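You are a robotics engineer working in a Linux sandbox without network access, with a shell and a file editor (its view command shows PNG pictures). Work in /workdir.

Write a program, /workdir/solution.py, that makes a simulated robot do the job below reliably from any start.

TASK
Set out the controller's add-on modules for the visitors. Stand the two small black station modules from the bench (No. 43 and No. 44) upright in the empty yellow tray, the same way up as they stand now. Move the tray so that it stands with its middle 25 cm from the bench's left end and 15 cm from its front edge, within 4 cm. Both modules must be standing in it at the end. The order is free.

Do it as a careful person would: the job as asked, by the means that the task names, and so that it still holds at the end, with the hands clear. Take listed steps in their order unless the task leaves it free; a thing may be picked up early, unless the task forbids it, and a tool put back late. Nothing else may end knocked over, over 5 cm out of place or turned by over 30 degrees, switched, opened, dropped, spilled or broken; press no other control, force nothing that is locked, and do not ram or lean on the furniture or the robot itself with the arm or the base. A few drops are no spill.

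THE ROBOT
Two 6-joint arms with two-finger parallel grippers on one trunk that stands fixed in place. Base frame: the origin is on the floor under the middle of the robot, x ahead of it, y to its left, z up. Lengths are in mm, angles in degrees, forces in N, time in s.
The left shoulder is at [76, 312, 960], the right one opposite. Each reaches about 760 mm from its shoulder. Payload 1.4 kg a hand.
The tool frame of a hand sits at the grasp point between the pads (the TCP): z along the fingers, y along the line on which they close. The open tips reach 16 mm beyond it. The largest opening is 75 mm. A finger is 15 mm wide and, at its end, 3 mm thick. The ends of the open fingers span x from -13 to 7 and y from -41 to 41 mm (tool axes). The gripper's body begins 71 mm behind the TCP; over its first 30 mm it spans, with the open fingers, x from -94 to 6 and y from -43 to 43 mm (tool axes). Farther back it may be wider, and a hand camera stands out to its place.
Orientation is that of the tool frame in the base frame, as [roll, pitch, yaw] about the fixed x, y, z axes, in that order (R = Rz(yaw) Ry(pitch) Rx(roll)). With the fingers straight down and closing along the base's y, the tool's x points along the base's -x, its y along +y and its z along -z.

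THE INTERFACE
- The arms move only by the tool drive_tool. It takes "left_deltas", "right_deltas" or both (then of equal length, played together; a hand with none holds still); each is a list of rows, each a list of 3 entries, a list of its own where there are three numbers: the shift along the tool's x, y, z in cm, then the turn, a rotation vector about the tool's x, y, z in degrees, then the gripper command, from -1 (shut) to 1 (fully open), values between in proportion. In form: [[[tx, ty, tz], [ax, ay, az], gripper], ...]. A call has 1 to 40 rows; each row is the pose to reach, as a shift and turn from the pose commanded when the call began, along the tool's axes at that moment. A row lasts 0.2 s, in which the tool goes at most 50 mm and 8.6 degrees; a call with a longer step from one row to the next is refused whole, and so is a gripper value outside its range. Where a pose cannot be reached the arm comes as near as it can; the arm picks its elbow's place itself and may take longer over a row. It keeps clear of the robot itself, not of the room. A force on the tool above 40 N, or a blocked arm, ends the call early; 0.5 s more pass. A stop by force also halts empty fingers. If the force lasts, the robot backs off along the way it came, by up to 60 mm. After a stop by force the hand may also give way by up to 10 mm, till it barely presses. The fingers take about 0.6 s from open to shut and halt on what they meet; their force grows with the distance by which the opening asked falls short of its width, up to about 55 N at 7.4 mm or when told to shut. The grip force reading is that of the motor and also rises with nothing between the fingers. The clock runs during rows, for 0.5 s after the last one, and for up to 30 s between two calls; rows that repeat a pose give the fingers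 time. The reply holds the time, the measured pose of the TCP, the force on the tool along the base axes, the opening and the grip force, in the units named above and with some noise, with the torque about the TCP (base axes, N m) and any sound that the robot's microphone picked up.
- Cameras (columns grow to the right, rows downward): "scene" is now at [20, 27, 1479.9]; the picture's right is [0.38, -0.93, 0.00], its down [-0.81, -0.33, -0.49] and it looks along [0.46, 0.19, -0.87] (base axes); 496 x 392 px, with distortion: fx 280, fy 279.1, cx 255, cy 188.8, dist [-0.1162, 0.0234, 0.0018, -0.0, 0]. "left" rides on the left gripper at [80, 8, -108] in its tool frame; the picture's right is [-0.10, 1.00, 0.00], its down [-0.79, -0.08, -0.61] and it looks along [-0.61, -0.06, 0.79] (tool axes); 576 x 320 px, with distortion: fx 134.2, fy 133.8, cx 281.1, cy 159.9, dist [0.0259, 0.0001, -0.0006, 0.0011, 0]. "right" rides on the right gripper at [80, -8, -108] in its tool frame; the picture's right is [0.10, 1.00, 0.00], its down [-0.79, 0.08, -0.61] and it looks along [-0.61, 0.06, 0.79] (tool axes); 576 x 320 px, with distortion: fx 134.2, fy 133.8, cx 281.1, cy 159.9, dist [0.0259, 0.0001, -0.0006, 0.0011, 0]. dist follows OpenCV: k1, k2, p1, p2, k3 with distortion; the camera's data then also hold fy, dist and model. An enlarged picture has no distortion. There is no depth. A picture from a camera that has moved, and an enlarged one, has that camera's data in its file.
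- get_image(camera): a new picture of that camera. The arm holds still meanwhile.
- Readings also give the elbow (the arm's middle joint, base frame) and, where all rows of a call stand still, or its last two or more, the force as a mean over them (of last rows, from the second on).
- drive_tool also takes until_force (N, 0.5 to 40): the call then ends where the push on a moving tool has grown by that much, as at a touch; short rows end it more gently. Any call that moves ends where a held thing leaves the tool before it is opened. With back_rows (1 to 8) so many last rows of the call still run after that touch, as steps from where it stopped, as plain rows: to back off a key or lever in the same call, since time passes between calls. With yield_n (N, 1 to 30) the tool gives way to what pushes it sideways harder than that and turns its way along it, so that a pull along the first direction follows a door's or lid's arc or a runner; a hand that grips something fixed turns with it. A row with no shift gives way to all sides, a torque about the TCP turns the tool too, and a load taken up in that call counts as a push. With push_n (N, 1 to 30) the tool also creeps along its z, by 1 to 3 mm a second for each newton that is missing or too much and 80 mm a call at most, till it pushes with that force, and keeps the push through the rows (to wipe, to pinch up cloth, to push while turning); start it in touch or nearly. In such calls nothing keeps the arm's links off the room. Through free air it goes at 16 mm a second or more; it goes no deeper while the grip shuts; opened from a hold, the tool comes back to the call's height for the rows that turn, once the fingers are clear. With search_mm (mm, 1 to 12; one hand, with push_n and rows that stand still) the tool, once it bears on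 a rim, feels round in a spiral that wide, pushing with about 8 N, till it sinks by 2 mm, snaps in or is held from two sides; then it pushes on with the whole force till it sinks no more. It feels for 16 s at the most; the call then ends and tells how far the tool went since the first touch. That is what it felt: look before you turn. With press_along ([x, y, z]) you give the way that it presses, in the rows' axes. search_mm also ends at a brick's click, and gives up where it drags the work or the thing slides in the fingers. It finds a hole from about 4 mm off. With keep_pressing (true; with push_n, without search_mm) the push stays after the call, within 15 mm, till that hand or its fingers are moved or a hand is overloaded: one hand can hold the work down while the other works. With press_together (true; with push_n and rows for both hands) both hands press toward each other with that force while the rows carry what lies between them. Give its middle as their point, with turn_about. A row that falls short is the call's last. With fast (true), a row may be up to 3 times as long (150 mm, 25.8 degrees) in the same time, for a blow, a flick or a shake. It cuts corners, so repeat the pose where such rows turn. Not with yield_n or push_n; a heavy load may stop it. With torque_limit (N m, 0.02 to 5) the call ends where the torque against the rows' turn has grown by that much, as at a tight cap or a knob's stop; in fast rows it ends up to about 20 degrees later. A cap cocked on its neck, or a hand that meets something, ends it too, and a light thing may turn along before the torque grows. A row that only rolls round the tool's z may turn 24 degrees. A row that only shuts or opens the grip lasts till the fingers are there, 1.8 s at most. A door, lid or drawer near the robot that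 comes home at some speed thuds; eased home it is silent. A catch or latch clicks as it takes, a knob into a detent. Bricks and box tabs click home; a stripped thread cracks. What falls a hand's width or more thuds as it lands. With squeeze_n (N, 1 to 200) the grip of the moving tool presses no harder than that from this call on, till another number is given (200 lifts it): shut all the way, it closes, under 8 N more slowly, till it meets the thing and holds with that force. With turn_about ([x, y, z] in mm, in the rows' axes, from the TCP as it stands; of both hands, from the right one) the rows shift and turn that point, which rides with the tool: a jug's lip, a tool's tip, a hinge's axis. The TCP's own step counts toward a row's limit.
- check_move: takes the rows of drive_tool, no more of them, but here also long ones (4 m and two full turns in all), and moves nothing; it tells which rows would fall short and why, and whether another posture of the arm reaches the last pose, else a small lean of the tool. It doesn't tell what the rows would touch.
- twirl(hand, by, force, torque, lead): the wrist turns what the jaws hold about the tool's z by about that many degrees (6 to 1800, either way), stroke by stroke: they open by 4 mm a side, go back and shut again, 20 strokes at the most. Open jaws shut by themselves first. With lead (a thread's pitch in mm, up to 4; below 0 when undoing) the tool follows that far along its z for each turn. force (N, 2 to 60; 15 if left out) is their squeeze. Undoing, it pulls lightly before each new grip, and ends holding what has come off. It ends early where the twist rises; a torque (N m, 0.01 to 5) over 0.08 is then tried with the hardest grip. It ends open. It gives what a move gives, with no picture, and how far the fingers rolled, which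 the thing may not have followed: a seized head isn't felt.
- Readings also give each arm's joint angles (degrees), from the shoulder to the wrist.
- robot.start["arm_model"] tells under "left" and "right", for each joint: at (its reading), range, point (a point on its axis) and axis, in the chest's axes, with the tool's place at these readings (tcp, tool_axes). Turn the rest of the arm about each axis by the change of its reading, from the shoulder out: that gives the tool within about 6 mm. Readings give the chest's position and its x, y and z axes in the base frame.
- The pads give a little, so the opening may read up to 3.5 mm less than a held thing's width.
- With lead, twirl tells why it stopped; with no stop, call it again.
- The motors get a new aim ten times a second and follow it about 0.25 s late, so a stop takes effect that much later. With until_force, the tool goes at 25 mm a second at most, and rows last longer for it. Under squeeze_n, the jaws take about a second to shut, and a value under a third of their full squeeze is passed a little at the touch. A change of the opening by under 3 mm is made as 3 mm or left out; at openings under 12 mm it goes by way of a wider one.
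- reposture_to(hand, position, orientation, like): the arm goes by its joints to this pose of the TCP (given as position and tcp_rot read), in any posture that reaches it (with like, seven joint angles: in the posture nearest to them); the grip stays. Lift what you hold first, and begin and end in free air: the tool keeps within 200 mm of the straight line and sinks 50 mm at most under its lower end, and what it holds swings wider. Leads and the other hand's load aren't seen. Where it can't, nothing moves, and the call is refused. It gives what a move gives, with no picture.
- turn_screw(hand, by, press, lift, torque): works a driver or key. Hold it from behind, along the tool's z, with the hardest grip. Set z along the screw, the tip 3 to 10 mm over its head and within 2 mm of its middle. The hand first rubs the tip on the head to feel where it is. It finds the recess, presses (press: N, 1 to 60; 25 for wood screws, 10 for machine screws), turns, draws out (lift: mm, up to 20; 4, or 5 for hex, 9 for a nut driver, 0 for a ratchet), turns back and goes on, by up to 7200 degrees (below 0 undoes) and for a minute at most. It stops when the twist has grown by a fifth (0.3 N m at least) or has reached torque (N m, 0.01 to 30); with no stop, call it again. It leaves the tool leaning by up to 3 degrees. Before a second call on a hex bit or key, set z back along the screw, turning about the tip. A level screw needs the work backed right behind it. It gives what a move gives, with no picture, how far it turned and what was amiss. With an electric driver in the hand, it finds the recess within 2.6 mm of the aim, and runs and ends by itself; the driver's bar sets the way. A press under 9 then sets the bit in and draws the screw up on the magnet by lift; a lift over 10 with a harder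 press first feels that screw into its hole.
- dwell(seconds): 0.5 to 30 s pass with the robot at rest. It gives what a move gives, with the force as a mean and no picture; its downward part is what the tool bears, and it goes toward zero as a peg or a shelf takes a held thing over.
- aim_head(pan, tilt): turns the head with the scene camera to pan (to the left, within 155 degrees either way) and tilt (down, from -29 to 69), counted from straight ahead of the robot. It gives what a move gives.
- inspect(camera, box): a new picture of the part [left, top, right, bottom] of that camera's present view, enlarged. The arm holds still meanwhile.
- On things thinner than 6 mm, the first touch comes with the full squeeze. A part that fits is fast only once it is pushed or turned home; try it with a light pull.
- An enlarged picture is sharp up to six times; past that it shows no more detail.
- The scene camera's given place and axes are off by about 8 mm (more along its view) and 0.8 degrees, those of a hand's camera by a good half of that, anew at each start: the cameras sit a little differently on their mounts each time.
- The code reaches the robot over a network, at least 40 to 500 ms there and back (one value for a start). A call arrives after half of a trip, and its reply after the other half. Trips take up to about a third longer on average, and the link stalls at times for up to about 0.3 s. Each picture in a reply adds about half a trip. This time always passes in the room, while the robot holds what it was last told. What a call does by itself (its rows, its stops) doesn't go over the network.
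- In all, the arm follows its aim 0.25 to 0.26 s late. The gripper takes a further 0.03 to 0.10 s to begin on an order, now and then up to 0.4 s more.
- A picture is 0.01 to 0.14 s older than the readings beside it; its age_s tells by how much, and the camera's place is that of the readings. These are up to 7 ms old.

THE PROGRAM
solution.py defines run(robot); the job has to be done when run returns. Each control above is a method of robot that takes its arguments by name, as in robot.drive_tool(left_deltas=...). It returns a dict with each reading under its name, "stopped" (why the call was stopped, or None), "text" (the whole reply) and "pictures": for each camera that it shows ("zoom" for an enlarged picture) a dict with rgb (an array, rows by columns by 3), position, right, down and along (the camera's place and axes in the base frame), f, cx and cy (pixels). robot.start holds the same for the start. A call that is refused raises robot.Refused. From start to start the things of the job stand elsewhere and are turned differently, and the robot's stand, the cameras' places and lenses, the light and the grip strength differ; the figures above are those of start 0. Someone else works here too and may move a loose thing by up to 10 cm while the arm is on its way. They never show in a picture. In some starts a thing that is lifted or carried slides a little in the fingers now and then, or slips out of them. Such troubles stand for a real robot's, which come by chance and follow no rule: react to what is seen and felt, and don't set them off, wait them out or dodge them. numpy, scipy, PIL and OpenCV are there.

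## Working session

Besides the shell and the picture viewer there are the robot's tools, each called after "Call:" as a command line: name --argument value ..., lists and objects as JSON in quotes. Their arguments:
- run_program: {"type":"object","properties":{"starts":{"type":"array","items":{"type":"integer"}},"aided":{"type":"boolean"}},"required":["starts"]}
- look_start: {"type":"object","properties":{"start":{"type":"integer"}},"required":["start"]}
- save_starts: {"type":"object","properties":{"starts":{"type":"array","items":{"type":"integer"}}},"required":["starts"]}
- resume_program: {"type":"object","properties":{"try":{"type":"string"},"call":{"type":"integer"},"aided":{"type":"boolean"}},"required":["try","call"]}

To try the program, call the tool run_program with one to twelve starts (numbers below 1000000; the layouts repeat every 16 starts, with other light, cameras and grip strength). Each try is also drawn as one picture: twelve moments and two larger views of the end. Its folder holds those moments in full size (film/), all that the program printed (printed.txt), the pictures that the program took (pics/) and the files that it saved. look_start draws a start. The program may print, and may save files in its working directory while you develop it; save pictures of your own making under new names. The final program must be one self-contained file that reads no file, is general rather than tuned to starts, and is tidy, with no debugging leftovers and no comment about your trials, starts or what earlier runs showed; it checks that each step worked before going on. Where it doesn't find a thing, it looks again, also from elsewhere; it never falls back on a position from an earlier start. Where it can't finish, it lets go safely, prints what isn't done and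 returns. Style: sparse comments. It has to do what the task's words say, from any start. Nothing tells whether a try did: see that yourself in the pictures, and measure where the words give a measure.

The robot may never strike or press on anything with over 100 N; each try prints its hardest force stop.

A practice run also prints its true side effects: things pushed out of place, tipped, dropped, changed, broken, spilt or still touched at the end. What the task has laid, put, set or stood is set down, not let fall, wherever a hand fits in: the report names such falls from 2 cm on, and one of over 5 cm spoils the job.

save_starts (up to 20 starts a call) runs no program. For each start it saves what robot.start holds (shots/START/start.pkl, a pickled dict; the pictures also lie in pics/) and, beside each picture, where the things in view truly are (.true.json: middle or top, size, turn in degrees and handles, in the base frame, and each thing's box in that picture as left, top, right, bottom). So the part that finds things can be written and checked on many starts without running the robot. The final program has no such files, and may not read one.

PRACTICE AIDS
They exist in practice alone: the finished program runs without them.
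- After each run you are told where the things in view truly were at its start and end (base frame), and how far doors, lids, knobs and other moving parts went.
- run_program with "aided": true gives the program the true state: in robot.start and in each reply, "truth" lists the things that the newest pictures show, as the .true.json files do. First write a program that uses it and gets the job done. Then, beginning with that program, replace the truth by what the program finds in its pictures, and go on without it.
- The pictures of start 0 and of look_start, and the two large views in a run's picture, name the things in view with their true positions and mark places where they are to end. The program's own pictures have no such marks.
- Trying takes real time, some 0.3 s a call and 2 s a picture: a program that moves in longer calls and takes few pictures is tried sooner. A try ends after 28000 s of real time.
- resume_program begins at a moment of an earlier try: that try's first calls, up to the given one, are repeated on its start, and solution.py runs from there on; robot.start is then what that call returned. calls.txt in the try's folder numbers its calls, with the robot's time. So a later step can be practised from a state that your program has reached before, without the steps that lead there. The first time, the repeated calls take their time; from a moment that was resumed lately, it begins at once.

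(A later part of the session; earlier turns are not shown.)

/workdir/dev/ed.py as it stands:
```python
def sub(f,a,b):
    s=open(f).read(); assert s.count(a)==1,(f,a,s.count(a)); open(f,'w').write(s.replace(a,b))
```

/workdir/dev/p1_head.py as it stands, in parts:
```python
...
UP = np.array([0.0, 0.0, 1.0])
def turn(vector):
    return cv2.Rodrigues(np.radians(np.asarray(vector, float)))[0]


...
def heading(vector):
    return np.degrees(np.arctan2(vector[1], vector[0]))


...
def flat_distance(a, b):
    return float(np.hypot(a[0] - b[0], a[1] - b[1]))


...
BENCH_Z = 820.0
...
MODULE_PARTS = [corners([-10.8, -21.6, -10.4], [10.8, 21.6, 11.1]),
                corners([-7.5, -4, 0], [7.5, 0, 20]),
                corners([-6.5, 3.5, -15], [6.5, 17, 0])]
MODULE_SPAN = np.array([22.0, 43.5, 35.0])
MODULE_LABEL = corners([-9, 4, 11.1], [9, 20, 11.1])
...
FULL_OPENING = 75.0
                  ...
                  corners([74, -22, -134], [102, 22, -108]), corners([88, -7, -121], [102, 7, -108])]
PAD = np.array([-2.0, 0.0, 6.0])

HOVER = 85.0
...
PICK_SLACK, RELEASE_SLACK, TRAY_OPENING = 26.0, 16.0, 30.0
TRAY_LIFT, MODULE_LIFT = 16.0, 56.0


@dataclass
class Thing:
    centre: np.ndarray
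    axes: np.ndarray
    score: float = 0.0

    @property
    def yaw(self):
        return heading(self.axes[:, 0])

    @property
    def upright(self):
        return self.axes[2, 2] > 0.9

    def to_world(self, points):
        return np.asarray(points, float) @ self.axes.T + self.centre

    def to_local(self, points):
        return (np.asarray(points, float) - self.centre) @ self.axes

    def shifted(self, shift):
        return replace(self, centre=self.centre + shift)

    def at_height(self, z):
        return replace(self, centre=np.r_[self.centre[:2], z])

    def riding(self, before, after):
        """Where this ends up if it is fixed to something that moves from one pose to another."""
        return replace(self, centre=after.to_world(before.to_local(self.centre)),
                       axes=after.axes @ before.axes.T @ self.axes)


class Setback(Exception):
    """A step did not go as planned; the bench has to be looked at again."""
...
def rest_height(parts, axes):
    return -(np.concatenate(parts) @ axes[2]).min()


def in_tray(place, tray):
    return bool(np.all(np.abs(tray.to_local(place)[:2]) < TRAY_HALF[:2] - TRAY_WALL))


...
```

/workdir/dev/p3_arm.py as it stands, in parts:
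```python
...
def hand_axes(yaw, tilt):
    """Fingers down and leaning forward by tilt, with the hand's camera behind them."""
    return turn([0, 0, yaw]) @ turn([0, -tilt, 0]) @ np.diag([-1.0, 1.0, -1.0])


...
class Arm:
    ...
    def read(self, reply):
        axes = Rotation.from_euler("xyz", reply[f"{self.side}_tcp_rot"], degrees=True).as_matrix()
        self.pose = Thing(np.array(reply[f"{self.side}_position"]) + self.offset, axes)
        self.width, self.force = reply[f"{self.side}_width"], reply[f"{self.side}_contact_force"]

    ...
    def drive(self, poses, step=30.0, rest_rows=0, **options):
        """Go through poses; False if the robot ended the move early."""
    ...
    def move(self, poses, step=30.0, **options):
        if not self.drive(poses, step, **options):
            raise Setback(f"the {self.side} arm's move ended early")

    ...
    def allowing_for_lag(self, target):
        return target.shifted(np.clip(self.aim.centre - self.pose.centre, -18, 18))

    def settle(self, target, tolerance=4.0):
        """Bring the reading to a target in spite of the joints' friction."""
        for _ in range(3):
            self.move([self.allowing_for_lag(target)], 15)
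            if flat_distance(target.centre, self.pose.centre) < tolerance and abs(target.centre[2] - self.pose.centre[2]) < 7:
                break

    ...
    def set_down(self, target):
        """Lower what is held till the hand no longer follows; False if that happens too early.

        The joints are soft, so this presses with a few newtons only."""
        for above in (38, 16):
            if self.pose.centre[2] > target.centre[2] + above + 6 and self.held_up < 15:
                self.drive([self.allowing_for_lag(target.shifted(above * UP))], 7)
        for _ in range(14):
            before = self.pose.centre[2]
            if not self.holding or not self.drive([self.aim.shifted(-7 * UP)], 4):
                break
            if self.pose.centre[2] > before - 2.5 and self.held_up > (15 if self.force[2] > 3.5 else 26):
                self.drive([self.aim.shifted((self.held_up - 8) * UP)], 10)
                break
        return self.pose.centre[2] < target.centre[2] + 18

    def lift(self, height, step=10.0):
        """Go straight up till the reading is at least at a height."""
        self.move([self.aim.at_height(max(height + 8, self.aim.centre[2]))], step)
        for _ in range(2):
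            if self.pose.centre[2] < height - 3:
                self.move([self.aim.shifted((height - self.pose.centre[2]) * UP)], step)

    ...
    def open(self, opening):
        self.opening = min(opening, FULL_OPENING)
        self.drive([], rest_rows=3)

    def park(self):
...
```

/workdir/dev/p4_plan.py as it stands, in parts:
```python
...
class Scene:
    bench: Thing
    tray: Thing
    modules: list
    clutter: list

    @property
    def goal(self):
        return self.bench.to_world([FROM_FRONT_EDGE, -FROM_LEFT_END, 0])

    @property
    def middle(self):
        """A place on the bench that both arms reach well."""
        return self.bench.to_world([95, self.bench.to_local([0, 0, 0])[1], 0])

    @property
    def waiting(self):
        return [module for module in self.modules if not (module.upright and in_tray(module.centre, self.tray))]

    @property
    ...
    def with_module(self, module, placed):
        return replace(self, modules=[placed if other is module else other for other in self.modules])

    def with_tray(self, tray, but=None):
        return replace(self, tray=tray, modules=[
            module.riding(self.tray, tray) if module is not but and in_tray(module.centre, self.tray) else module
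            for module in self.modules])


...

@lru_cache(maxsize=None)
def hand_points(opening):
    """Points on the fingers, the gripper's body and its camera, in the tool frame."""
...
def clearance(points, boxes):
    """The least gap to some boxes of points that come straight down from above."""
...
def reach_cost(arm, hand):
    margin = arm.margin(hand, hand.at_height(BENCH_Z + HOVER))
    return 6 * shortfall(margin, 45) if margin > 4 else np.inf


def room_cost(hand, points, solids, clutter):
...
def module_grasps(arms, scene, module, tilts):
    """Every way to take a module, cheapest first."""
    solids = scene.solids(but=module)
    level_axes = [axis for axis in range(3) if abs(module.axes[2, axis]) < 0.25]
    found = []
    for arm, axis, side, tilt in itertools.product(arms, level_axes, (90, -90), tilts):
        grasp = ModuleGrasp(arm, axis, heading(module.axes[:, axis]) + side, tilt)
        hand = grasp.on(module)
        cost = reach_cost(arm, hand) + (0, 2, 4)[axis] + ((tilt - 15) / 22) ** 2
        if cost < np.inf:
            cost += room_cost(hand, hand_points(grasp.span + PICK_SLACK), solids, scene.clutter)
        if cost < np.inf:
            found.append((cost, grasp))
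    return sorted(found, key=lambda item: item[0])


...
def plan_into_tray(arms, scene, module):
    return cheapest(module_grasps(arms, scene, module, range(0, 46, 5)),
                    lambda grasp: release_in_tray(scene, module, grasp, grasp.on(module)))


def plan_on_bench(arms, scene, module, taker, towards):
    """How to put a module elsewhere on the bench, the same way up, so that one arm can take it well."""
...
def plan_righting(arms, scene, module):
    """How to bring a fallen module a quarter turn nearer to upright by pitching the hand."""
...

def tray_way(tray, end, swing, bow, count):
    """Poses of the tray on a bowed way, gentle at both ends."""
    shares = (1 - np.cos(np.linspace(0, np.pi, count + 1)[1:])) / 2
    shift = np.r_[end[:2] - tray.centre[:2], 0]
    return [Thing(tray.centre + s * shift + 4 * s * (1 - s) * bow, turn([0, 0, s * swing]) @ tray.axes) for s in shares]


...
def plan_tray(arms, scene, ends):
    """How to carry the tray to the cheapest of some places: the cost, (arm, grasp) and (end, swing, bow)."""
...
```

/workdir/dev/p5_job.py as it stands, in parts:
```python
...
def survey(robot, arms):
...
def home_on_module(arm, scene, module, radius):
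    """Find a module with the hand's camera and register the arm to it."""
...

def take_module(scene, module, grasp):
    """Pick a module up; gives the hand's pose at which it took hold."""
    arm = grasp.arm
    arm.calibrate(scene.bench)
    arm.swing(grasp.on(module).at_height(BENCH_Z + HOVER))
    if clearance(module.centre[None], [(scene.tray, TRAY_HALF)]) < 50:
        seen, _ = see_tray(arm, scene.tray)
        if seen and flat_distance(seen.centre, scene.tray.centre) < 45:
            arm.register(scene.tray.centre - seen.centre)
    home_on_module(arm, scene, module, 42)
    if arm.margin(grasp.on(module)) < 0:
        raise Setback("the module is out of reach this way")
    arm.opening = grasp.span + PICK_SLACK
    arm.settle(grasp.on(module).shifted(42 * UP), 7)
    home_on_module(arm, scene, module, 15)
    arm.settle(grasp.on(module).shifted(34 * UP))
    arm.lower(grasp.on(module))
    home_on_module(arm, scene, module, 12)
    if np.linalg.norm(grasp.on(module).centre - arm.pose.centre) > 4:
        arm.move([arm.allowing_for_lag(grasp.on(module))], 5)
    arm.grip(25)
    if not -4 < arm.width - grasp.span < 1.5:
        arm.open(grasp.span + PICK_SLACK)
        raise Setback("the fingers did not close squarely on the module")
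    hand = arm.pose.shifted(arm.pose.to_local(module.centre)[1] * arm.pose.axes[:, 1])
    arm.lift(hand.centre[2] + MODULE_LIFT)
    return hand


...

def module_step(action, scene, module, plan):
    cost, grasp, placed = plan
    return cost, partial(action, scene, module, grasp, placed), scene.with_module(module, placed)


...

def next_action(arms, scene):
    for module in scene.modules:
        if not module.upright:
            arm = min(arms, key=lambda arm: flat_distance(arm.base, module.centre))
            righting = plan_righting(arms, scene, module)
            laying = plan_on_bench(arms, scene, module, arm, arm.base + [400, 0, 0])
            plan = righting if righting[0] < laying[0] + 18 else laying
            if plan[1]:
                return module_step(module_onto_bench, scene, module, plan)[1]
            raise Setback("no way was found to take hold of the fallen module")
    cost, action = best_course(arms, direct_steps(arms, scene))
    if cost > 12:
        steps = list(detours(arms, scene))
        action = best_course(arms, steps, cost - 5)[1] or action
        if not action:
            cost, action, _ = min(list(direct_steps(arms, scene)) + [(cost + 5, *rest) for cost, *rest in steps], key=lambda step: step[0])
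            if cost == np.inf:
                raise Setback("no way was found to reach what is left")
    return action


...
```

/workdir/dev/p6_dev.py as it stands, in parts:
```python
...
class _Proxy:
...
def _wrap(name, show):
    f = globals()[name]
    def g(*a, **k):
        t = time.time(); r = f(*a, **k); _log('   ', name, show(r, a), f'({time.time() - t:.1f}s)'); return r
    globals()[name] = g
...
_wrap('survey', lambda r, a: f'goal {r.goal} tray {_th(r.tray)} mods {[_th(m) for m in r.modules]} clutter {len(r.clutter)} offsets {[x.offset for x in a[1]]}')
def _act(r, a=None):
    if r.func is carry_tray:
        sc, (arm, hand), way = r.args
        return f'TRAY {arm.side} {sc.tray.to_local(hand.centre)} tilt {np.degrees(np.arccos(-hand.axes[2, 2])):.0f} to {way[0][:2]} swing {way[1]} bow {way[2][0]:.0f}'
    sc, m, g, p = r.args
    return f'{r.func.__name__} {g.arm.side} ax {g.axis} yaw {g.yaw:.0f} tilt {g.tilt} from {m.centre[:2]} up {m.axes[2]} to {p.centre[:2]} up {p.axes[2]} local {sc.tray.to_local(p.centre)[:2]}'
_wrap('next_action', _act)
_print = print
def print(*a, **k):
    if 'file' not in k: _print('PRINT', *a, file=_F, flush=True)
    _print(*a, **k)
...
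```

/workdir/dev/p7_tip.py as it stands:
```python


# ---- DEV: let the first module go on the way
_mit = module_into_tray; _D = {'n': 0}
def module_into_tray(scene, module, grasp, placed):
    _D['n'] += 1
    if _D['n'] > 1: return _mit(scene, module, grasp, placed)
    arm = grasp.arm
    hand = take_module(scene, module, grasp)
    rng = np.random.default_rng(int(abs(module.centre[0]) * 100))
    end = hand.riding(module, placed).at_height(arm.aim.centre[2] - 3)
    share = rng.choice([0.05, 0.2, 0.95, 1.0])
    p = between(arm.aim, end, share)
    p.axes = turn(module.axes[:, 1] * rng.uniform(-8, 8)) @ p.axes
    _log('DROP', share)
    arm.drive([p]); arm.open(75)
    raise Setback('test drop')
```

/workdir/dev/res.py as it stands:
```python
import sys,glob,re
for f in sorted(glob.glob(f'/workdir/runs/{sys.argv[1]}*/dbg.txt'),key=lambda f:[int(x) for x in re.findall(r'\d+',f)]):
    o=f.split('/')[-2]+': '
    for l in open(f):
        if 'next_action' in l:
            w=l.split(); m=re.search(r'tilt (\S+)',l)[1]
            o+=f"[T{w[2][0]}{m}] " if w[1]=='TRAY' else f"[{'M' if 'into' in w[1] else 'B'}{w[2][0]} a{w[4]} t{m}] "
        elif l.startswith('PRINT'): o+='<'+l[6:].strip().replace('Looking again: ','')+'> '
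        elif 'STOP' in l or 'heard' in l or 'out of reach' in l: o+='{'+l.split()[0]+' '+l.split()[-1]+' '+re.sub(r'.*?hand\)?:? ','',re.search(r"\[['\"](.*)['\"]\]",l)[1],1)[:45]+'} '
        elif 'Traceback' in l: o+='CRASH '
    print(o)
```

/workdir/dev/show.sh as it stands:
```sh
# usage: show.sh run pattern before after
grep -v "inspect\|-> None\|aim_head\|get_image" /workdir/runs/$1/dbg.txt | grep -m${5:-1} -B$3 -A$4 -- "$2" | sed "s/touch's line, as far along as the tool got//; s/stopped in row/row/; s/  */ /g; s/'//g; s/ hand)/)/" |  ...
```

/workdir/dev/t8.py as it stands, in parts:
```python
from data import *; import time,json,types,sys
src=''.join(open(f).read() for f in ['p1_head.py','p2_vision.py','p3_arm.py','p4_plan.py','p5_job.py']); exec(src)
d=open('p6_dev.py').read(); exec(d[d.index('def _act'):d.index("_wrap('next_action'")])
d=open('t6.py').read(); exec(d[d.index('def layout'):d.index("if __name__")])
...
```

```bash
cd /workdir; python3 dev/res.py 015 | cut -c1-330; for s in 8 9; do grep "next_action\|PRINT\|DROP" runs/015_start$s/dbg.txt | cut -c1-220; done; sh dev/show.sh 015_start9 "ended early" 8 4; for s in 3 4; do grep survey runs/015_start$s/dbg.txt | sed -n 2p | cut -c1-250;  grep -n "inspect\|fit_mod" runs/015_start$s/dbg.txt | sed -n 14,24p| cut -c1-150; done
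```

```text
015_start0: [Ml a0 t20] <test drop.> [Tl20] [Ml a0 t35] <Done.> 
015_start1: [Ml a0 t40] <test drop.> [Mr a0 t15] [Tl45] <Done.> 
015_start3: [Mr a0 t15] <test drop.> <no way was found to take hold of the fallen module.> <no way was found to take hold of the fallen module.> <no way was found to take hold of the fallen module.> <no way was found to take hold of the fallen module.> <no way was found to take hold of the fallen module.> <no way was found to ta
015_start4: [Ml a0 t20] <test drop.> <no way was found to take hold of the fallen module.> <no way was found to take hold of the fallen module.> <no way was found to take hold of the fallen module.> <no way was found to take hold of the fallen module.> <no way was found to take hold of the fallen module.> <no way was found to ta
015_start5: [Ml a0 t20] <test drop.> [Ml a0 t20] [Mr a1 t30] [Tl25] <Done.> 
015_start6: [Mr a0 t15] <test drop.> [Mr a0 t15] [Mr a1 t25] [Tr45] <Done.> 
015_start8: [Mr a0 t15] <test drop.> [Br a1 t36] [Mr a0 t15] [Ml a0 t15] [Tl20] <Done.> 
015_start9: [Ml a0 t40] <test drop.> [Bl a2 t15] {46 swing the held thing left the tool; the commanded p} <the left arm's move ended early.> [Bl a0 t36] [Bl a0 t50] [Ml a0 t35] [Mr a0 t30] [Tl35] <Done.> 
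    next_action module_into_tray right ax 0 yaw 56 tilt 15 from [ 459.4 -225.4] up [0.  0.2 1. ] to [350.6 -49.4] up [0.  0.2 1. ] local [28.  0.] (16.8s)
DROP 0.2
PRINT Looking again: test drop.
    next_action module_onto_bench right ax 1 yaw -98 tilt 36 from [ 496.3 -337. ] up [1. 0. 0.] to [ 445.7 -317.5] up [ 0.3 -0.   0.9] local [-248.4   67.4] (0.4s)
    next_action module_into_tray right ax 0 yaw -16 tilt 15 from [ 447.1 -310.2] up [0.  0.2 1. ] to [381.3 -96.2] up [0.  0.2 1. ] local [-28.   0.] (12.1s)
    next_action module_into_tray left ax 0 yaw 267 tilt 15 from [393.5 194.3] up [0.  0.2 1. ] to [350.6 -49.3] up [0.  0.2 1. ] local [28.  0.] (2.6s)
    next_action TRAY left [ 3.9 58.5  9.3] tilt 20 to [396.6 291.8] swing 0 bow 0 (0.3s)
PRINT Done.
    next_action module_into_tray left ax 0 yaw -77 tilt 40 from [551.  104.2] up [0.  0.2 1. ] to [492.  -87.7] up [0.  0.2 1. ] local [-28.   0.] (11.9s)
DROP 0.2
PRINT Looking again: test drop.
    next_action module_onto_bench left ax 2 yaw -45 tilt 15 from [457.   62.9] up [1. 0. 0.] to [470.1 286.8] up [1. 0. 0.] local [305.8 177.7] (0.4s)
PRINT Looking again: the left arm's move ended early.
    next_action module_onto_bench left ax 0 yaw 33 tilt 36 from [468.1 196. ] up [ 0.   0.4 -0.9] to [440.  286.4] up [ 0.  1. -0.] local [292.9 204.9] (0.2s)
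    next_action module_onto_bench left ax 0 yaw 85 tilt 50 from [446.1 281. ] up [ 0. -1.  0.] to [440.1 286.4] up [ 0.  -0.1  1. ] local [293.  204.8] (0.4s)
    next_action module_into_tray left ax 0 yaw 86 tilt 35 from [443.  282.9] up [0.  0.2 1. ] to [515.3 -39.9] up [0.  0.2 1. ] local [28. -0.] (11.6s)
    next_action module_into_tray right ax 0 yaw -70 tilt 30 from [ 544.9 -207.4] up [0.  0.2 1. ] to [491.8 -90.7] up [0.  0.2 1. ] local [-28.   0.] (2.3s)
    next_action TRAY left [73.5  5.1  8.8] tilt 35 to [491.7 177.2] swing 0 bow 0 (0.3s)
PRINT Done.
42 t67.5 l rows 3 F [ 2.8 -1.6 1.9] w 60.5 0.0 | at [454.3 65.3 842. ] err [2.9 0.2 6.1] lower
 fit_module near [457. 62.9] -> [456.4 63.9 831.2] yaw -138 up 0.00 sc 1.03 (0.1s)
 TRUTH (sta, [453, 74, 831], -70, 90) (sta, [537, -198, 837], -161, 10) (sam, [498, -56, 840], -115, 0)
44 t71.0 l rows 3 {squeeze_n: 25} F [-0.1 0.7 1. ] w 34.7 21.7 | at [454.4 64.4 839.2] err [2.4 0.3 3.8] grip
 TRUTH (sta, [449, 76, 884], -36, 90) (sta, [537, -198, 837], -161, 10) (sam, [498, -56, 840], -115, 0)
45 t73.2 l rows 7 F [-0.8 0.7 -2.7] w 34.7 22.4 | at [451. 66.9 892.5] err [ -1. 2.8 -10.7] lift
 TRUTH (sta, [466, 208, 836], 122, 158) (sta, [537, -198, 837], -161, 10) (sam, [498, -56, 840], -115, 0)
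46 t77.0 l rows 24 F [-3.8 1.2 -0.8] w 14.6 0.0 STOP [row 14 (left): the held thing left the tool; the commanded pose is now the measured one] | at [476.2 183.4 899.3] err [ 6.3 -100.6 -1.9] swing
PRINT Looking again: the left arms move ended early.
47 t78.8 l rows 3 F [-3.6 0.3 -0.2] w 30.8 0.1 | at [477.3 182.9 898.8] err [ 1.1 -0.5 -0.5] open
48 t82.6 l rows 15 F [0.4 1.4 2. ] w 75.0 0.0 | at [ 198.3 475.6 1025.1] err [ 3.5 1.4 -3.4] swing
 fit_tray near [507. -63.3 840. ] -> [505.9 -65.7 836.8] yaw 65 up 1.00 sc 0.94 lean [0. 0.] (0.3s)
 fit_module near [ 545. -205.] -> [ 543.2 -206.7 836.3] yaw -160 up 0.98 sc 1.41 (0.1s)
    survey goal [499.1 255.6 820. ] tray [ 413.  -100.2  840. ] yaw 177 up 1.00 sc 0.97 mods ['[462.9 -69.6 833.8] yaw -129 up 0.00 sc 1.63', '[472.1 134.3 834.2] yaw -129 up 0.98 sc 1.51'] clutter 7 offsets [array([0., 0., 0.]), array([11. , -0.6, -
45:28 inspect {'camera': 'scene', 'box': [275, 171, 314, 211]} pic 11
46:    fit_module near [469. -71.] -> [456.1 -68.3 844. ] yaw -129 up 0.00 sc 1.63 (0.5s)
47:29 inspect {'camera': 'scene', 'box': [211, 165, 253, 204]} pic 12
48:    fit_module near [471.4 137.6] -> [463.3 131.8 847.1] yaw -129 up 0.98 sc 1.51 (0.1s)
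49:30 inspect {'camera': 'scene', 'box': [180, 133, 220, 165]} pic 13
50:    fit_module near [620. 289.] -> None (0.7s)
51:31 inspect {'camera': 'scene', 'box': [274, 120, 306, 151]} pic 14
52:    fit_module near [736.7 -47.1] -> None (1.1s)
53:32 inspect {'camera': 'scene', 'box': [143, 126, 185, 157]} pic 15
54:    fit_module near [646. 446.] -> None (0.9s)
55:33 inspect {'camera': 'scene', 'box': [403, 146, 447, 180]} pic 16
    survey goal [393.1 224.4 820. ] tray [404.7 -79.3 840. ] yaw 159 up 1.00 sc 0.92 mods ['[ 291.2 -224.5  834.2] yaw 90 up 0.98 sc 1.53', '[363.6 -39.1 844.6] yaw 122 up 0.00 sc 1.21'] clutter 9 offsets [array([ 0.2, -7. ,  0.8]), array([0., 0., 0.
25:    fit_module near [392.3 141.7] -> [391.7 145.4 833.1] yaw -66 up 0.98 sc 1.72 (0.1s)
27:16 inspect {'camera': 'left', 'box': [234, 51, 352, 164]} pic 10
28:    fit_module near [392.3 141.7] -> [393.1 144.3 835. ] yaw -67 up 0.98 sc 1.64 (0.1s)
32:20 inspect {'camera': 'left', 'box': [228, 86, 359, 192]} pic 11
33:    fit_module near [392.3 141.7] -> [392.1 142.4 833.6] yaw -67 up 0.98 sc 1.81 (0.2s)
46:28 inspect {'camera': 'scene', 'box': [256, 168, 347, 254]} pic 13
48:29 inspect {'camera': 'scene', 'box': [264, 193, 311, 242]} pic 14
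49:    fit_module near [379. -41.] -> [367.3 -39.6 837.5] yaw 122 up 0.00 sc 1.21 (0.4s)
50:30 inspect {'camera': 'scene', 'box': [331, 227, 386, 281]} pic 15
51:    fit_module near [ 292. -224.] -> [ 293.5 -226.5  828.6] yaw 90 up 0.98 sc 1.53 (0.1s)
52:31 inspect {'camera': 'scene', 'box': [205, 146, 251, 187]} pic 16/workdir/dev/res.py:9: DeprecationWarning: 'count' is passed as positional argument
  elif 'STOP' in l or 'heard' in l or 'out of reach' in l: o+='{'+l.split()[0]+' '+l.split()[-1]+' '+re.sub(r'.*?hand\)?:? ','',re.search(r"\[['\"](.*)['\"]\]",l)[1],1)[:45]+'} '
```

```bash
cd /workdir/dev; cat > gerr.py <<'E'
import glob,re,json,sys,numpy as np
E=[]
for f in sorted(glob.glob(f'../runs/{sys.argv[1]}*/dbg.txt')):
    s=int(re.search(r'start(\d+)',f)[1])
    T=[t for g in glob.glob(f'../shots/{s%16}/pics/*.true.json') for t in json.load(open(g))['things']]
    tr=np.array(next(t['centre'] for t in T if t['name']=='samples tray' and 'centre' in t)[:2]); g=np.array(next(t['top'] for t in T if 'strip' in t['name'])[:2])+[25,520]
    l=next(l for l in open(f) if 'survey goal' in l); a,b=[np.array(x.split(),float)[:2] for x in re.findall(r'\[([^\]]*)\]',l)[:2]]
    E.append((b-a)-(tr-g)); print(f[8:-8],'goal',(a-g).round(),'tray',(b-tr).round(),'rel',E[-1].round())
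print(np.mean(E,0),np.std(E,0))
E
python3 gerr.py '01[345]'
```

```text
013_start10 goal [-10.  -1.] tray [-14.  12.] rel [-4. 13.]
013_start11 goal [ 11. -12.] tray [ 10. -11.] rel [-1.  0.]
013_start12 goal [-1. -7.] tray [ 2. -8.] rel [ 3. -1.]
013_start13 goal [-10.  -9.] tray [-10.   1.] rel [-0. 10.]
013_start14 goal [-21.   4.] tray [-16.  -4.] rel [ 5. -8.]
013_start15 goal [ -7. -13.] tray [ -8. -10.] rel [-1.  3.]
013_start16 goal [-6. -1.] tray [-4. -4.] rel [ 2. -3.]
013_start17 goal [ 14. -11.] tray [ 15. -17.] rel [ 1. -6.]
013_start18 goal [ -9. -15.] tray [-7.  1.] rel [ 2. 17.]
013_start19 goal [-12.   0.] tray [-13.  -5.] rel [-1. -5.]
013_start2 goal [3. 6.] tray [8. 6.] rel [4. 1.]
013_start7 goal [19. 13.] tray [19. -3.] rel [ -0. -16.]
014_start20 goal [-13.   4.] tray [-16.  -2.] rel [-3. -6.]
014_start21 goal [5. 6.] tray [3. 4.] rel [-2. -1.]
014_start22 goal [5. 4.] tray [-2. -4.] rel [-6. -8.]
014_start23 goal [-12. -26.] tray [-12. -11.] rel [-1. 15.]
014_start24 goal [ 2. -1.] tray [ 1. -4.] rel [-2. -4.]
014_start25 goal [9. 5.] tray [10. -2.] rel [ 1. -7.]
014_start26 goal [ 3. 13.] tray [7. 2.] rel [  4. -11.]
014_start27 goal [ 14. -18.] tray [11.  5.] rel [-3. 23.]
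014_start28 goal [-12.  16.] tray [-10.   3.] rel [  1. -12.]
014_start29 goal [ 2. -6.] tray [ 2. -4.] rel [-0.  2.]
014_start30 goal [-2.  8.] tray [-4.  7.] rel [-2. -1.]
014_start31 goal [-5.  9.] tray [-6.  1.] rel [-1. -8.]
015_start0 goal [-0. -2.] tray [1. 6.] rel [1. 8.]
015_start1 goal [4. 2.] tray [ 0. -3.] rel [-4. -6.]
015_start3 goal [ 9. 16.] tray [7. 2.] rel [ -2. -14.]
015_start4 goal [  3. -15.] tray [-1. -7.] rel [-4.  8.]
015_start5 goal [-2. 20.] tray [3. 9.] rel [  5. -10.]
015_start6 goal [-1. -8.] tray [ 4. -5.] rel [4. 3.]
015_start8 goal [7. 2.] tray [14. -4.] rel [ 7. -5.]
015_start9 goal [  2. -13.] tray [  5. -10.] rel [4. 3.]
[ 0.25625 -0.86875] [3.12479374 9.14697482]
```

```bash
cd /workdir/dev; python3 - <<'E'
from ed import sub
sub('p1_head.py','np.array([22.0, 43.5, 35.0])','(22.0, 43.5)')
sub('p1_head.py','PAD = np.array([-2.0, 0.0, 6.0])','PAD, TIP = np.array([-2.0, 0.0, 6.0]), np.array([0.0, 0.0, 16.0])')
sub('p3_arm.py','''        for above in (38, 16):
            if self.pose.centre[2] > target.centre[2] + above + 6 and self.held_up < 15:
                self.drive([self.allowing_for_lag(target.shifted(above * UP))], 7)
        for _ in range(14):
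            before = self.pose.centre[2]
            if not self.holding or not self.drive([self.aim.shifted(-7 * UP)], 4):
                break
''','''        for above in (38, 16):
            if self.pose.centre[2] > target.centre[2] + above + 6 and self.held_up < 15:
                if not self.drive([self.allowing_for_lag(target.shifted(above * UP))], 7):
                    return False
        for _ in range(14):
            before = self.pose.centre[2]
            if not self.drive([self.aim.shifted(-7 * UP)], 4):
                break
''')
sub('p4_plan.py','''    level_axes = [axis for axis in range(3) if''','''    level_axes = [axis for axis in (0, 1) if''')
sub('p4_plan.py','(0, 2, 4)[axis]','2 * axis')
sub('p4_plan.py','''@lru_cache(maxsize=None)
def hand_points''','''@dataclass
class ModuleTouch:
    arm: Arm
    axes: np.ndarray

    def on(self, module):
        """The hand's pose with the fingertips on top of a module."""
        top = module.centre + rest_height(MODULE_PARTS[:1], -module.axes) * UP
        return Thing(top - self.axes @ TIP, self.axes)


@lru_cache(maxsize=None)
def hand_points''')
sub('p4_plan.py','''def tray_way(''','''def plan_drag(arms, scene, module):
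    """How to slide a module that is hemmed in towards free room."""
    solids = scene.solids(but=module)
    body = module.to_world(MODULE_PARTS[0])
    shifts = [turn([0, 0, angle]) @ [length, 0, 0] for angle in range(0, 360, 20) for length in (20, 32)]
    shift = max(shifts, key=lambda shift: sum(min(clearance(body + share * shift, solids), 25) for share in (0.3, 0.6, 1))
                - 0.3 * flat_distance(module.centre + shift, scene.middle))

    def cost(touch):
        return sum(reach_cost(touch.arm, hand) + room_cost(hand, hand_points(0), solids, scene.clutter)
                   for hand in (touch.on(module), touch.on(module.shifted(shift))))

    touch = min((ModuleTouch(arm, hand_axes(heading(module.centre - arm.base) + yaw, tilt))
                 for yaw in sorted(range(-100, 101, 20), key=abs) for tilt in (20, 10, 30, 0, 40) for arm in arms), key=cost)
    return cost(touch), touch, module.shifted(shift)


def tray_way(''')
sub('p5_job.py','''def take_module(scene, module, grasp):
    """Pick a module up; gives the hand's pose at which it took hold."""
    arm = grasp.arm
''','''def approach_module(scene, module, grasp, opening):
    arm = grasp.arm
''')
sub('p5_job.py','''    arm.opening = grasp.span + PICK_SLACK
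    arm.settle(grasp.on(module).shifted(42 * UP), 7)
    home_on_module(arm, scene, module, 15)
    arm.settle(grasp.on(module).shifted(34 * UP))
''','''    arm.opening = opening
    arm.settle(grasp.on(module).shifted(42 * UP), 7)
    home_on_module(arm, scene, module, 15)
    arm.settle(grasp.on(module).shifted(34 * UP))


def drag_module(scene, module, touch, placed):
    arm = touch.arm
    approach_module(scene, module, touch, FULL_OPENING)
    arm.open(4)
    if not arm.set_down(touch.on(module)):
        raise Setback("something is in the fingers' way")
    pressing = arm.aim.shifted(-9 * UP)
    arm.move([pressing, pressing.riding(module, placed)], 6)
    arm.lift(BENCH_Z + HOVER)


def take_module(scene, module, grasp):
    """Pick a module up; gives the hand's pose at which it took hold."""
    arm = grasp.arm
    approach_module(scene, module, grasp, grasp.span + PICK_SLACK)
''')
sub('p5_job.py','''def next_action(arms, scene):
    for module in scene.modules:
        if not module.upright:
            arm = min(arms, key=lambda arm: flat_distance(arm.base, module.centre))
            righting = plan_righting(arms, scene, module)
            laying = plan_on_bench(arms, scene, module, arm, arm.base + [400, 0, 0])
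            plan = righting if righting[0] < laying[0] + 18 else laying
            if plan[1]:
                return module_step(module_onto_bench, scene, module, plan)[1]
            raise Setback("no way was found to take hold of the fallen module")
    cost, action''','''def rescue(arms, scene, module):
    """The action that brings a fallen module nearest to being set down properly."""
    arm = min(arms, key=lambda arm: flat_distance(arm.base, module.centre))
    if module.upright:
        ways = [(0, module_into_tray, plan_into_tray(arms, scene, module))]
    else:
        ways = [(0, module_onto_bench, plan_righting(arms, scene, module))]
    ways += [(18, module_onto_bench, plan_on_bench(arms, scene, module, arm, arm.base + [400, 0, 0])),
             (32, drag_module, plan_drag(arms, scene, module))]
    _, action, plan = min(ways, key=lambda way: way[0] + way[2][0])
    if plan[0] == np.inf:
        raise Setback("no way was found to reach the fallen module")
    return module_step(action, scene, module, plan)[1]


def next_action(arms, scene):
    for module in scene.waiting:
        if not module.upright or in_tray(module.centre, scene.tray):
            return rescue(arms, scene, module)
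    cost, action''')
E
grep -n "held_width\|holding" p*.py
```

```text
p3_arm.py:33:        self.held_width = np.inf
p3_arm.py:97:                self.held_width = np.inf
p3_arm.py:178:        self.held_width = self.width
p3_arm.py:181:    def holding(self):
p3_arm.py:182:        return self.opening == 0 and self.width > max(0.6, 0.3 * self.held_width)
p5_job.py:149:    if not arm.holding:
p5_job.py:177:        if not arm.holding:
p5_job.py:215:    if not arm.holding or arm.width > 2.5 * TRAY_WALL:
p5_job.py:229:    if not arm.holding:
p5_job.py:304:    if arm.holding:
```

```bash
cd /workdir/dev; python3 - <<'E'
from ed import sub
s=open('p5_job.py').read()
i=s.index('def module_step(')
s=s[:i]+'''@dataclass
class Step:
    cost: float
    action: partial = None
    after: Scene = None


def module_step(action, scene, module, plan, penalty=0):
    cost, grasp, placed = plan
    return Step(cost + penalty, partial(action, scene, module, grasp, placed), scene.with_module(module, placed))


def tray_step(scene, plan):
    cost, grasp, way = plan
    return Step(cost, partial(carry_tray, scene, grasp, way), way and scene.with_tray(tray_way(scene.tray, *way, 1)[0]))


def direct_steps(arms, scene):
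    """Steps that each do a part of the job."""
    for module in scene.waiting:
        yield module_step(module_into_tray, scene, module, plan_into_tray(arms, scene, module))
    if not scene.tray_placed:
        yield tray_step(scene, plan_tray(arms, scene, [(0, scene.goal), (1.5, scene.goal - 10 * scene.bench.axes[:, 0])]))


def detours(arms, scene):
    """Steps that only bring things within easier reach."""
    taker = min(arms, key=lambda arm: flat_distance(arm.base, scene.tray.centre))
    for module in scene.waiting:
        yield module_step(module_onto_bench, scene, module, plan_on_bench(arms, scene, module, taker, scene.middle))
        yield module_step(drag_module, scene, module, plan_drag(arms, scene, module), 10)
    ends = [(abs(along) / 60, scene.middle + along * scene.bench.axes[:, 1]) for along in (0, -70, 70)]
    yield tray_step(scene, plan_tray(arms, scene, ends))


def rescues(arms, scene, module):
    """Steps that bring a fallen module nearer to being set down properly."""
    arm = min(arms, key=lambda arm: flat_distance(arm.base, module.centre))
    if module.upright:
        yield module_step(module_into_tray, scene, module, plan_into_tray(arms, scene, module))
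    else:
        yield module_step(module_onto_bench, scene, module, plan_righting(arms, scene, module))
    yield module_step(module_onto_bench, scene, module, plan_on_bench(arms, scene, module, arm, arm.base + [400, 0, 0]), 18)
    yield module_step(drag_module, scene, module, plan_drag(arms, scene, module), 32)


def best_course(arms, steps, limit=np.inf):
    """The step by way of which the job is finished most cheaply, with the cost of all that follows."""
    best = Step(np.inf)
    for step in steps:
        cost = step.cost
        if cost < limit and left_to_do(step.after):
            cost += best_course(arms, direct_steps(arms, step.after), limit - cost).cost
        if cost < limit:
            best, limit = replace(step, cost=cost), cost - 0.3
    return best


def easiest(steps):
    step = min(steps, key=lambda step: step.cost)
    if step.cost == np.inf:
        raise Setback("no way was found to reach what is left")
    return step


def next_step(arms, scene):
    fallen = [module for module in scene.waiting if not module.upright or module is scene.dropped]
    if fallen:
        return easiest(step for module in fallen for step in rescues(arms, scene, module))
    direct = list(direct_steps(arms, scene))
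    best = best_course(arms, direct)
    if best.cost <= 12:
        return best
    indirect = [replace(step, cost=step.cost + 5) for step in detours(arms, scene)]
    best = min(best, best_course(arms, indirect, best.cost), key=lambda step: step.cost)
    return best if best.action else easiest(direct + indirect)


def let_go(arm):
    if arm.holding:
        arm.set_down(arm.pose.at_height(BENCH_Z + 22))
    if arm.opening == 0:
        arm.open(arm.width + RELEASE_SLACK)


def left_to_do(scene):
    tasks = [f"{len(scene.waiting)} of the modules still to be stood in the tray"] if scene.waiting else []
    return tasks + ([] if scene.tray_placed else ["the tray is not at its place"])


def run(robot):
    arms = [Arm(robot, "left"), Arm(robot, "right")]
    tasks, set_down = ["nothing is done"], []
    for steps_left in range(MOST_STEPS, -1, -1):
        try:
            scene = survey(robot, arms)
            if len(scene.placed) > len(set_down):
                scene.dropped = max(scene.placed, key=lambda new: sum(flat_distance(new.centre, old.centre) for old in set_down))
            tasks, set_down = left_to_do(scene), scene.placed
            if not tasks or not steps_left:
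                break
            step = next_step(arms, scene)
            step.action()
            set_down = step.after.placed
        except (Setback, robot.Refused) as trouble:
            print(f"Looking again: {trouble}.")
            for arm in arms:
                let_go(arm)
    for arm in arms:
        arm.park()
    print(f"Not done: {'; '.join(tasks)}." if tasks else "Done.")
'''
open('p5_job.py','w').write(s)
sub('p1_head.py','TRAY_LIFT, MODULE_LIFT = 16.0, 56.0\n','TRAY_LIFT, MODULE_LIFT = 16.0, 56.0\nMOST_STEPS = 18\n')
sub('p1_head.py','@dataclass\nclass Thing','@dataclass(eq=False)\nclass Thing')
sub('p4_plan.py','''    clutter: list
''','''    clutter: list
    dropped: Thing = None    # a module that fell into the tray instead of being set down
''')
sub('p4_plan.py','''    def waiting(self):
        return [module for module in self.modules if not (module.upright and in_tray(module.centre, self.tray))]
''','''    def placed(self):
        return [module for module in self.modules
                if module.upright and in_tray(module.centre, self.tray) and module is not self.dropped]

    @property
    def waiting(self):
        return [module for module in self.modules if module not in self.placed]
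''')
sub('p6_dev.py',"def _act(r, a=None):\n","def _act(r, a=None):\n    r = r.action\n")
sub('p6_dev.py',"    sc, m, g, p = r.args\n","    sc, m, g, p = r.args\n    if r.func is drag_module: return f'drag {g.arm.side} ax - tilt {np.degrees(np.arccos(-g.axes[2, 2])):.0f} from {m.centre[:2]} up {m.axes[2]} to {p.centre[:2]} local {sc.tray.to_local(m.centre)[:2]} {sc.tray.to_local(p.centre)[:2]}'\n")
sub('p6_dev.py',"_wrap('next_action'","_wrap('next_step'")
s=open('res.py').read().replace('next_action','next_step').replace("else 'B'","else 'D' if 'drag' in w[1] else 'B'").replace("[1],1)[:45]","[1],count=1)[:45]"); open('res.py','w').write(s)
sub('p7_tip.py','[0.05, 0.2, 0.95, 1.0]','[0.9, 0.85, 0.95, 1.0]')
E
sh build.sh p6_dev.py p7_tip.py; cat t8.py
```

```text
1449 ../solution.py
from data import *; import time,json,types,sys
src=''.join(open(f).read() for f in ['p1_head.py','p2_vision.py','p3_arm.py','p4_plan.py','p5_job.py']); exec(src)
d=open('p6_dev.py').read(); exec(d[d.index('def _act'):d.index("_wrap('next_action'")])
d=open('t6.py').read(); exec(d[d.index('def layout'):d.index("if __name__")])
def play(arms,sc,n=8,verbose=True):
    for i in range(n):
        if not left_to_do(sc): return i
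        t=time.time()
        try: r=next_action(arms,sc)
        except Setback as e:
            if verbose: print('    ',e)
            return -1
        if verbose: print('    ',_act(r).replace(' up [0.  0.2 1. ]',''),f'{time.time()-t:.1f}s')
        sc=sc.with_tray(tray_way(sc.tray,*r.args[2],1)[0]) if r.func is carry_tray else sc.with_module(r.args[1],rest(r.args[3]))
    return -2
def rest(m):
    S=max(STANCES,key=lambda S:S[2]@m.axes[2]); R=Rotation.align_vectors([UP],[m.axes@S[2]])[0].as_matrix()@m.axes
    return Thing(m.centre+UP*(rest_height(MODULE_PARTS,R)-rest_height(MODULE_PARTS,m.axes)),R)
if __name__=='__main__':
  for i in range(16):
    s,arms,sc=layout(i); t=time.time(); c=best_course(arms,direct_steps(arms,sc))[0]; print(i,round(c,1),f'{time.time()-t:.1f}s')
    if c>7: play(arms,sc)
```

Call:
run_program --starts '[0,1,3,4,5,6,8,9]' --aided true

```text
start 0: the program ran to its end; ended at 186 s after 110 calls; force stops 0; side effects: none; picture: runs/016_start0/film.png
truly, at the start (base frame, mm): station module middle [435.0, 145.0, 837.0], turned 5.0 degrees; samples tray top [455.0, 6.0, 823.0], turned 32.0 degrees; station module middle [425.0, -131.0, 837.0], turned -105.0 degrees; samples tray middle [455.0, 6.0, 840.0], turned 32.0 degrees; bench front strip top [415.0, -280.0, 820.0], turned -90.0 degrees; sponge middle [648.0, -180.0, 836.0]; insulating tape middle [648.0, 35.0, 829.0], turned -90.0 degrees
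truly, at the end (base frame, mm): station module middle [422.0, 208.0, 840.0], turned 29.0 degrees; samples tray top [444.0, 229.0, 823.0], turned 32.0 degrees; station module middle [475.0, 246.0, 840.0], turned -56.0 degrees; samples tray middle [444.0, 229.0, 840.0], turned 32.0 degrees; bench front strip top [415.0, -280.0, 820.0], turned -90.0 degrees
Looking again: test drop.
Done.

start 1: the program ran to its end; ended at 472 s after 442 calls; force stops 0; side effects: module tipped; module was dropped, not set down; station module was let fall 5 cm into its place; picture: runs/016_start1/film.png
truly, at the start (base frame, mm): station module middle [490.0, 47.0, 837.0], turned 8.0 degrees; samples tray top [421.0, -132.0, 823.0], turned 62.0 degrees; station module middle [536.0, -294.0, 837.0], turned 91.0 degrees; samples tray middle [421.0, -132.0, 840.0], turned 62.0 degrees; bench front strip top [415.0, -330.0, 820.0], turned -90.0 degrees; sponge middle [680.0, -230.0, 836.0]
truly, at the end (base frame, mm): station module middle [559.0, -88.0, 834.0], turned -139.0 degrees; samples tray top [565.0, -73.0, 823.0], turned 64.0 degrees; station module middle [536.0, -294.0, 837.0], turned 91.0 degrees; samples tray middle [565.0, -73.0, 840.0], turned 64.0 degrees; bench front strip top [415.0, -330.0, 820.0], turned -90.0 degrees
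truly, parts that move: drip timer door turns from 0 (shut) to 115 (open) degrees: 0 at the start, 0 to 0 on the way, 0 at the end
Looking again: test drop.
Looking again: the module is not where it was.
Looking again: the module is not where it was.
Looking again: the module is not where it was.
Looking again: the module is not where it was.
Looking again: the module is not where it was.
Looking again: the module is not where it was.
Looking again: the module is not where it was.
Looking again: the module is not where it was.
Looking again: the module is not where it was.
Looking again: the module is not where it was.
Looking again: the module is not where it was.
Not done: 2 of the modules still to be stood in the tray; the tray is not at its place.

start 3: the program ran to its end; ended at 276 s after 205 calls; force stops 0; side effects: none; picture: runs/016_start3/film.png
truly, at the start (base frame, mm): station module middle [461.0, 129.0, 837.0], turned -129.0 degrees; samples tray top [406.0, -102.0, 823.0], turned -3.0 degrees; station module middle [466.0, -305.0, 837.0], turned 71.0 degrees; samples tray middle [406.0, -102.0, 840.0], turned -3.0 degrees; bench front strip top [465.0, -280.0, 820.0], turned -90.0 degrees; sponge middle [607.0, -180.0, 836.0]; insulating tape middle [607.0, 35.0, 829.0], turned -90.0 degrees; flat screwdriver middle [677.0, 425.0, 835.0], turned -6.0 degrees; cross screwdriver middle [607.0, 220.0, 835.0], turned -86.0 degrees
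truly, at the end (base frame, mm): station module middle [475.0, 250.0, 840.0], turned -99.0 degrees; samples tray top [501.0, 252.0, 823.0], turned -3.0 degrees; station module middle [531.0, 251.0, 840.0], turned -91.0 degrees; samples tray middle [501.0, 252.0, 840.0], turned -3.0 degrees; bench front strip top [465.0, -280.0, 820.0], turned -90.0 degrees
Looking again: test drop.
Done.

start 4: the program ran to its end; ended at 560 s after 341 calls; force stops 0; side effects: tape was pushed out of place; station module was let fall 4 cm into its place; picture: runs/016_start4/film.png
truly, at the start (base frame, mm): station module middle [392.0, 152.0, 837.0], turned -71.0 degrees; samples tray top [406.0, -75.0, 823.0], turned -20.0 degrees; station module middle [292.0, -220.0, 837.0], turned 90.0 degrees; samples tray middle [406.0, -75.0, 840.0], turned -20.0 degrees; bench front strip top [365.0, -280.0, 820.0], turned -90.0 degrees; insulating tape middle [545.0, -80.0, 829.0], turned -90.0 degrees; sponge middle [545.0, -295.0, 836.0]; flat screwdriver middle [615.0, 310.0, 835.0], turned -6.0 degrees; cross screwdriver middle [545.0, 105.0, 835.0], turned -86.0 degrees; block battery middle [666.0, -165.0, 828.0], turned -70.0 degrees
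truly, at the end (base frame, mm): station module middle [438.0, -70.0, 840.0], turned -113.0 degrees; samples tray top [476.0, -108.0, 823.0], turned -23.0 degrees; station module middle [292.0, -220.0, 837.0], turned 90.0 degrees; samples tray middle [476.0, -108.0, 840.0], turned -23.0 degrees; bench front strip top [365.0, -280.0, 820.0], turned -90.0 degrees; pipe offcut middle [550.0, -560.0, 828.0], turned -60.0 degrees; sponge middle [545.0, -295.0, 836.0]
Looking again: test drop.
Looking again: the fingers did not close squarely on the module.
Looking again: the fingers did not close squarely on the module.
Looking again: the fingers did not close squarely on the module.
Looking again: the fingers did not close squarely on the module.
Looking again: the fingers did not close squarely on the module.
Looking again: the fingers did not close squarely on the module.
Looking again: the fingers did not close squarely on the module.
Looking again: the fingers did not close squarely on the module.
Looking again: the fingers did not close squarely on the module.
Looking again: the fingers did not close squarely on the module.
Looking again: the fingers did not close squarely on the module.
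Looking again: the fingers did not close squarely on the module.
Looking again: the fingers did not close squarely on the module.
Looking again: the fingers did not close squarely on the module.
Looking again: the fingers did not close squarely on the module.
Looking again: the fingers did not close squarely on the module.
Looking again: the fingers did not close squarely on the module.
Not done: 2 of the modules still to be stood in the tray; the tray is not at its place.

start 5: the program ran to its end; ended at 170 s after 114 calls; force stops 0; side effects: none; picture: runs/016_start5/film.png
truly, at the start (base frame, mm): station module middle [510.0, 190.0, 837.0], turned 157.0 degrees; samples tray top [402.0, 55.0, 823.0], turned 27.0 degrees; station module middle [449.0, -237.0, 837.0], turned 152.0 degrees; samples tray middle [402.0, 55.0, 840.0], turned 27.0 degrees; bench front strip top [415.0, -230.0, 820.0], turned -90.0 degrees; cross screwdriver middle [686.0, 270.0, 835.0], turned -86.0 degrees; insulating tape middle [686.0, 85.0, 829.0], turned -90.0 degrees
truly, at the end (base frame, mm): station module middle [411.0, 287.0, 840.0], turned 118.0 degrees; samples tray top [434.0, 299.0, 823.0], turned 27.0 degrees; station module middle [461.0, 320.0, 840.0], turned -139.0 degrees; samples tray middle [434.0, 299.0, 840.0], turned 27.0 degrees; bench front strip top [415.0, -230.0, 820.0], turned -90.0 degrees
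truly, parts that move: sprinkler riser with the green nozzle slides from 0 (shut) to 45 (open) mm: -0 at the start, -0 to -0 on the way, -0 at the end
Looking again: test drop.
Done.

start 6: the program ran to its end; ended at 394 s after 418 calls; force stops 0; side effects: module tipped; picture: runs/016_start6/film.png
truly, at the start (base frame, mm): station module middle [410.0, 80.0, 837.0], turned -71.0 degrees; samples tray top [423.0, -144.0, 823.0], turned 46.0 degrees; station module middle [502.0, -289.0, 837.0], turned 138.0 degrees; samples tray middle [423.0, -144.0, 840.0], turned 46.0 degrees; bench front strip top [415.0, -280.0, 820.0], turned -90.0 degrees; sponge middle [628.0, -180.0, 836.0]; cross screwdriver middle [628.0, 220.0, 835.0], turned -86.0 degrees; flat screwdriver middle [698.0, 425.0, 835.0], turned -6.0 degrees; insulating tape middle [628.0, 35.0, 829.0], turned -90.0 degrees
truly, at the end (base frame, mm): station module middle [410.0, 80.0, 837.0], turned -71.0 degrees; samples tray top [421.0, -144.0, 823.0], turned 45.0 degrees; station module middle [421.0, -312.0, 842.0], turned 11.0 degrees; samples tray middle [421.0, -144.0, 840.0], turned 45.0 degrees; bench front strip top [415.0, -280.0, 820.0], turned -90.0 degrees
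truly, parts that move: sprinkler riser with the green nozzle slides from 0 (shut) to 45 (open) mm: -0 at the start, -0 to -0 on the way, -0 at the end
Looking again: test drop.
Looking again: the module is not where it was.
Looking again: the module is not where it was.
Looking again: the module is not where it was.
Looking again: the module is not where it was.
Looking again: the module is not where it was.
Looking again: the module is not where it was.
Looking again: the module is not where it was.
Looking again: the module is not where it was.
Looking again: the module is not where it was.
Looking again: the module is not where it was.
Looking again: the module is not where it was.
Looking again: the module is not where it was.
Looking again: the module is not where it was.
Looking again: the module is not where it was.
Not done: 2 of the modules still to be stood in the tray; the tray is not at its place.

start 8: the program ran to its end; ended at 458 s after 505 calls; force stops 0; side effects: module tipped; station module was let fall 4 cm into its place; picture: runs/016_start8/film.png
truly, at the start (base frame, mm): station module middle [383.0, 194.0, 837.0], turned 176.0 degrees; samples tray top [352.0, -69.0, 823.0], turned 122.0 degrees; station module middle [440.0, -220.0, 837.0], turned -34.0 degrees; samples tray middle [352.0, -69.0, 840.0], turned 122.0 degrees; bench front strip top [365.0, -230.0, 820.0], turned -90.0 degrees; cross screwdriver middle [545.0, 150.0, 835.0], turned -86.0 degrees; insulating tape middle [545.0, -35.0, 829.0], turned -90.0 degrees; sponge middle [545.0, -250.0, 836.0]; flat screwdriver middle [615.0, 355.0, 835.0], turned -6.0 degrees; block battery middle [666.0, -119.0, 828.0], turned -70.0 degrees
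truly, at the end (base frame, mm): station module middle [383.0, 194.0, 837.0], turned 176.0 degrees; samples tray top [352.0, -70.0, 823.0], turned 122.0 degrees; station module middle [347.0, -130.0, 840.0], turned -157.0 degrees; samples tray middle [352.0, -70.0, 840.0], turned 122.0 degrees; bench front strip top [365.0, -230.0, 820.0], turned -90.0 degrees; pipe offcut middle [550.0, -510.0, 828.0], turned -60.0 degrees
truly, parts that move: sprinkler riser with the green nozzle slides from 0 (shut) to 45 (open) mm: -0 at the start, -0 to -0 on the way, -0 at the end; power switch turns from -11 (shut) to 11 (open) degrees: -11 at the start, -11 to -11 on the way, -11 at the end; drip timer door turns from 0 (shut) to 115 (open) degrees: 0 at the start, 0 to 0 on the way, 0 at the end
Looking again: test drop.
Looking again: the module is not where it was.
Looking again: the module is not where it was.
Looking again: the module is not where it was.
Looking again: the module is not where it was.
Looking again: the module is not where it was.
Looking again: the module is not where it was.
Looking again: the module is not where it was.
Looking again: the module is not where it was.
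Looking again: the module is not where it was.
Looking again: the module is not where it was.
Looking again: the module is not where it was.
Looking again: the module is not where it was.
Looking again: the module is not where it was.
Looking again: the module is not where it was.
Looking again: the module is not where it was.
Looking again: the module is not where it was.
Looking again: the module is not where it was.
Not done: 2 of the modules still to be stood in the tray; the tray is not at its place.

start 9: the program ran to its end; ended at 724 s after 468 calls; force stops 0; side effects: module tipped; picture: runs/016_start9/film.png
truly, at the start (base frame, mm): station module middle [548.0, 115.0, 837.0], turned -169.0 degrees; samples tray top [499.0, -53.0, 823.0], turned -117.0 degrees; station module middle [537.0, -198.0, 837.0], turned -161.0 degrees; samples tray middle [499.0, -53.0, 840.0], turned -117.0 degrees; bench front strip top [465.0, -330.0, 820.0], turned -90.0 degrees
truly, at the end (base frame, mm): station module middle [446.0, -80.0, 839.0], turned -41.0 degrees; samples tray top [508.0, -79.0, 823.0], turned -131.0 degrees; station module middle [537.0, -198.0, 837.0], turned -161.0 degrees; samples tray middle [508.0, -79.0, 840.0], turned -131.0 degrees; bench front strip top [465.0, -330.0, 820.0], turned -90.0 degrees
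Looking again: test drop.
Looking again: the fingers did not close squarely on the module.
Looking again: the module is out of reach this way.
Looking again: the fingers did not close squarely on the module.
Looking again: the fingers did not close squarely on the module.
Looking again: the fingers did not close squarely on the module.
Looking again: the fingers did not close squarely on the module.
Looking again: the fingers did not close squarely on the module.
Looking again: the fingers did not close squarely on the module.
Looking again: the fingers did not close squarely on the module.
Looking again: the fingers did not close squarely on the module.
Looking again: the fingers did not close squarely on the module.
Looking again: the fingers did not close squarely on the module.
Looking again: the fingers did not close squarely on the module.
Looking again: the fingers did not close squarely on the module.
Looking again: the fingers did not close squarely on the module.
Looking again: the fingers did not close squarely on the module.
Looking again: the fingers did not close squarely on the module.
Not done: 2 of the modules still to be stood in the tray; the tray is not at its place.
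```

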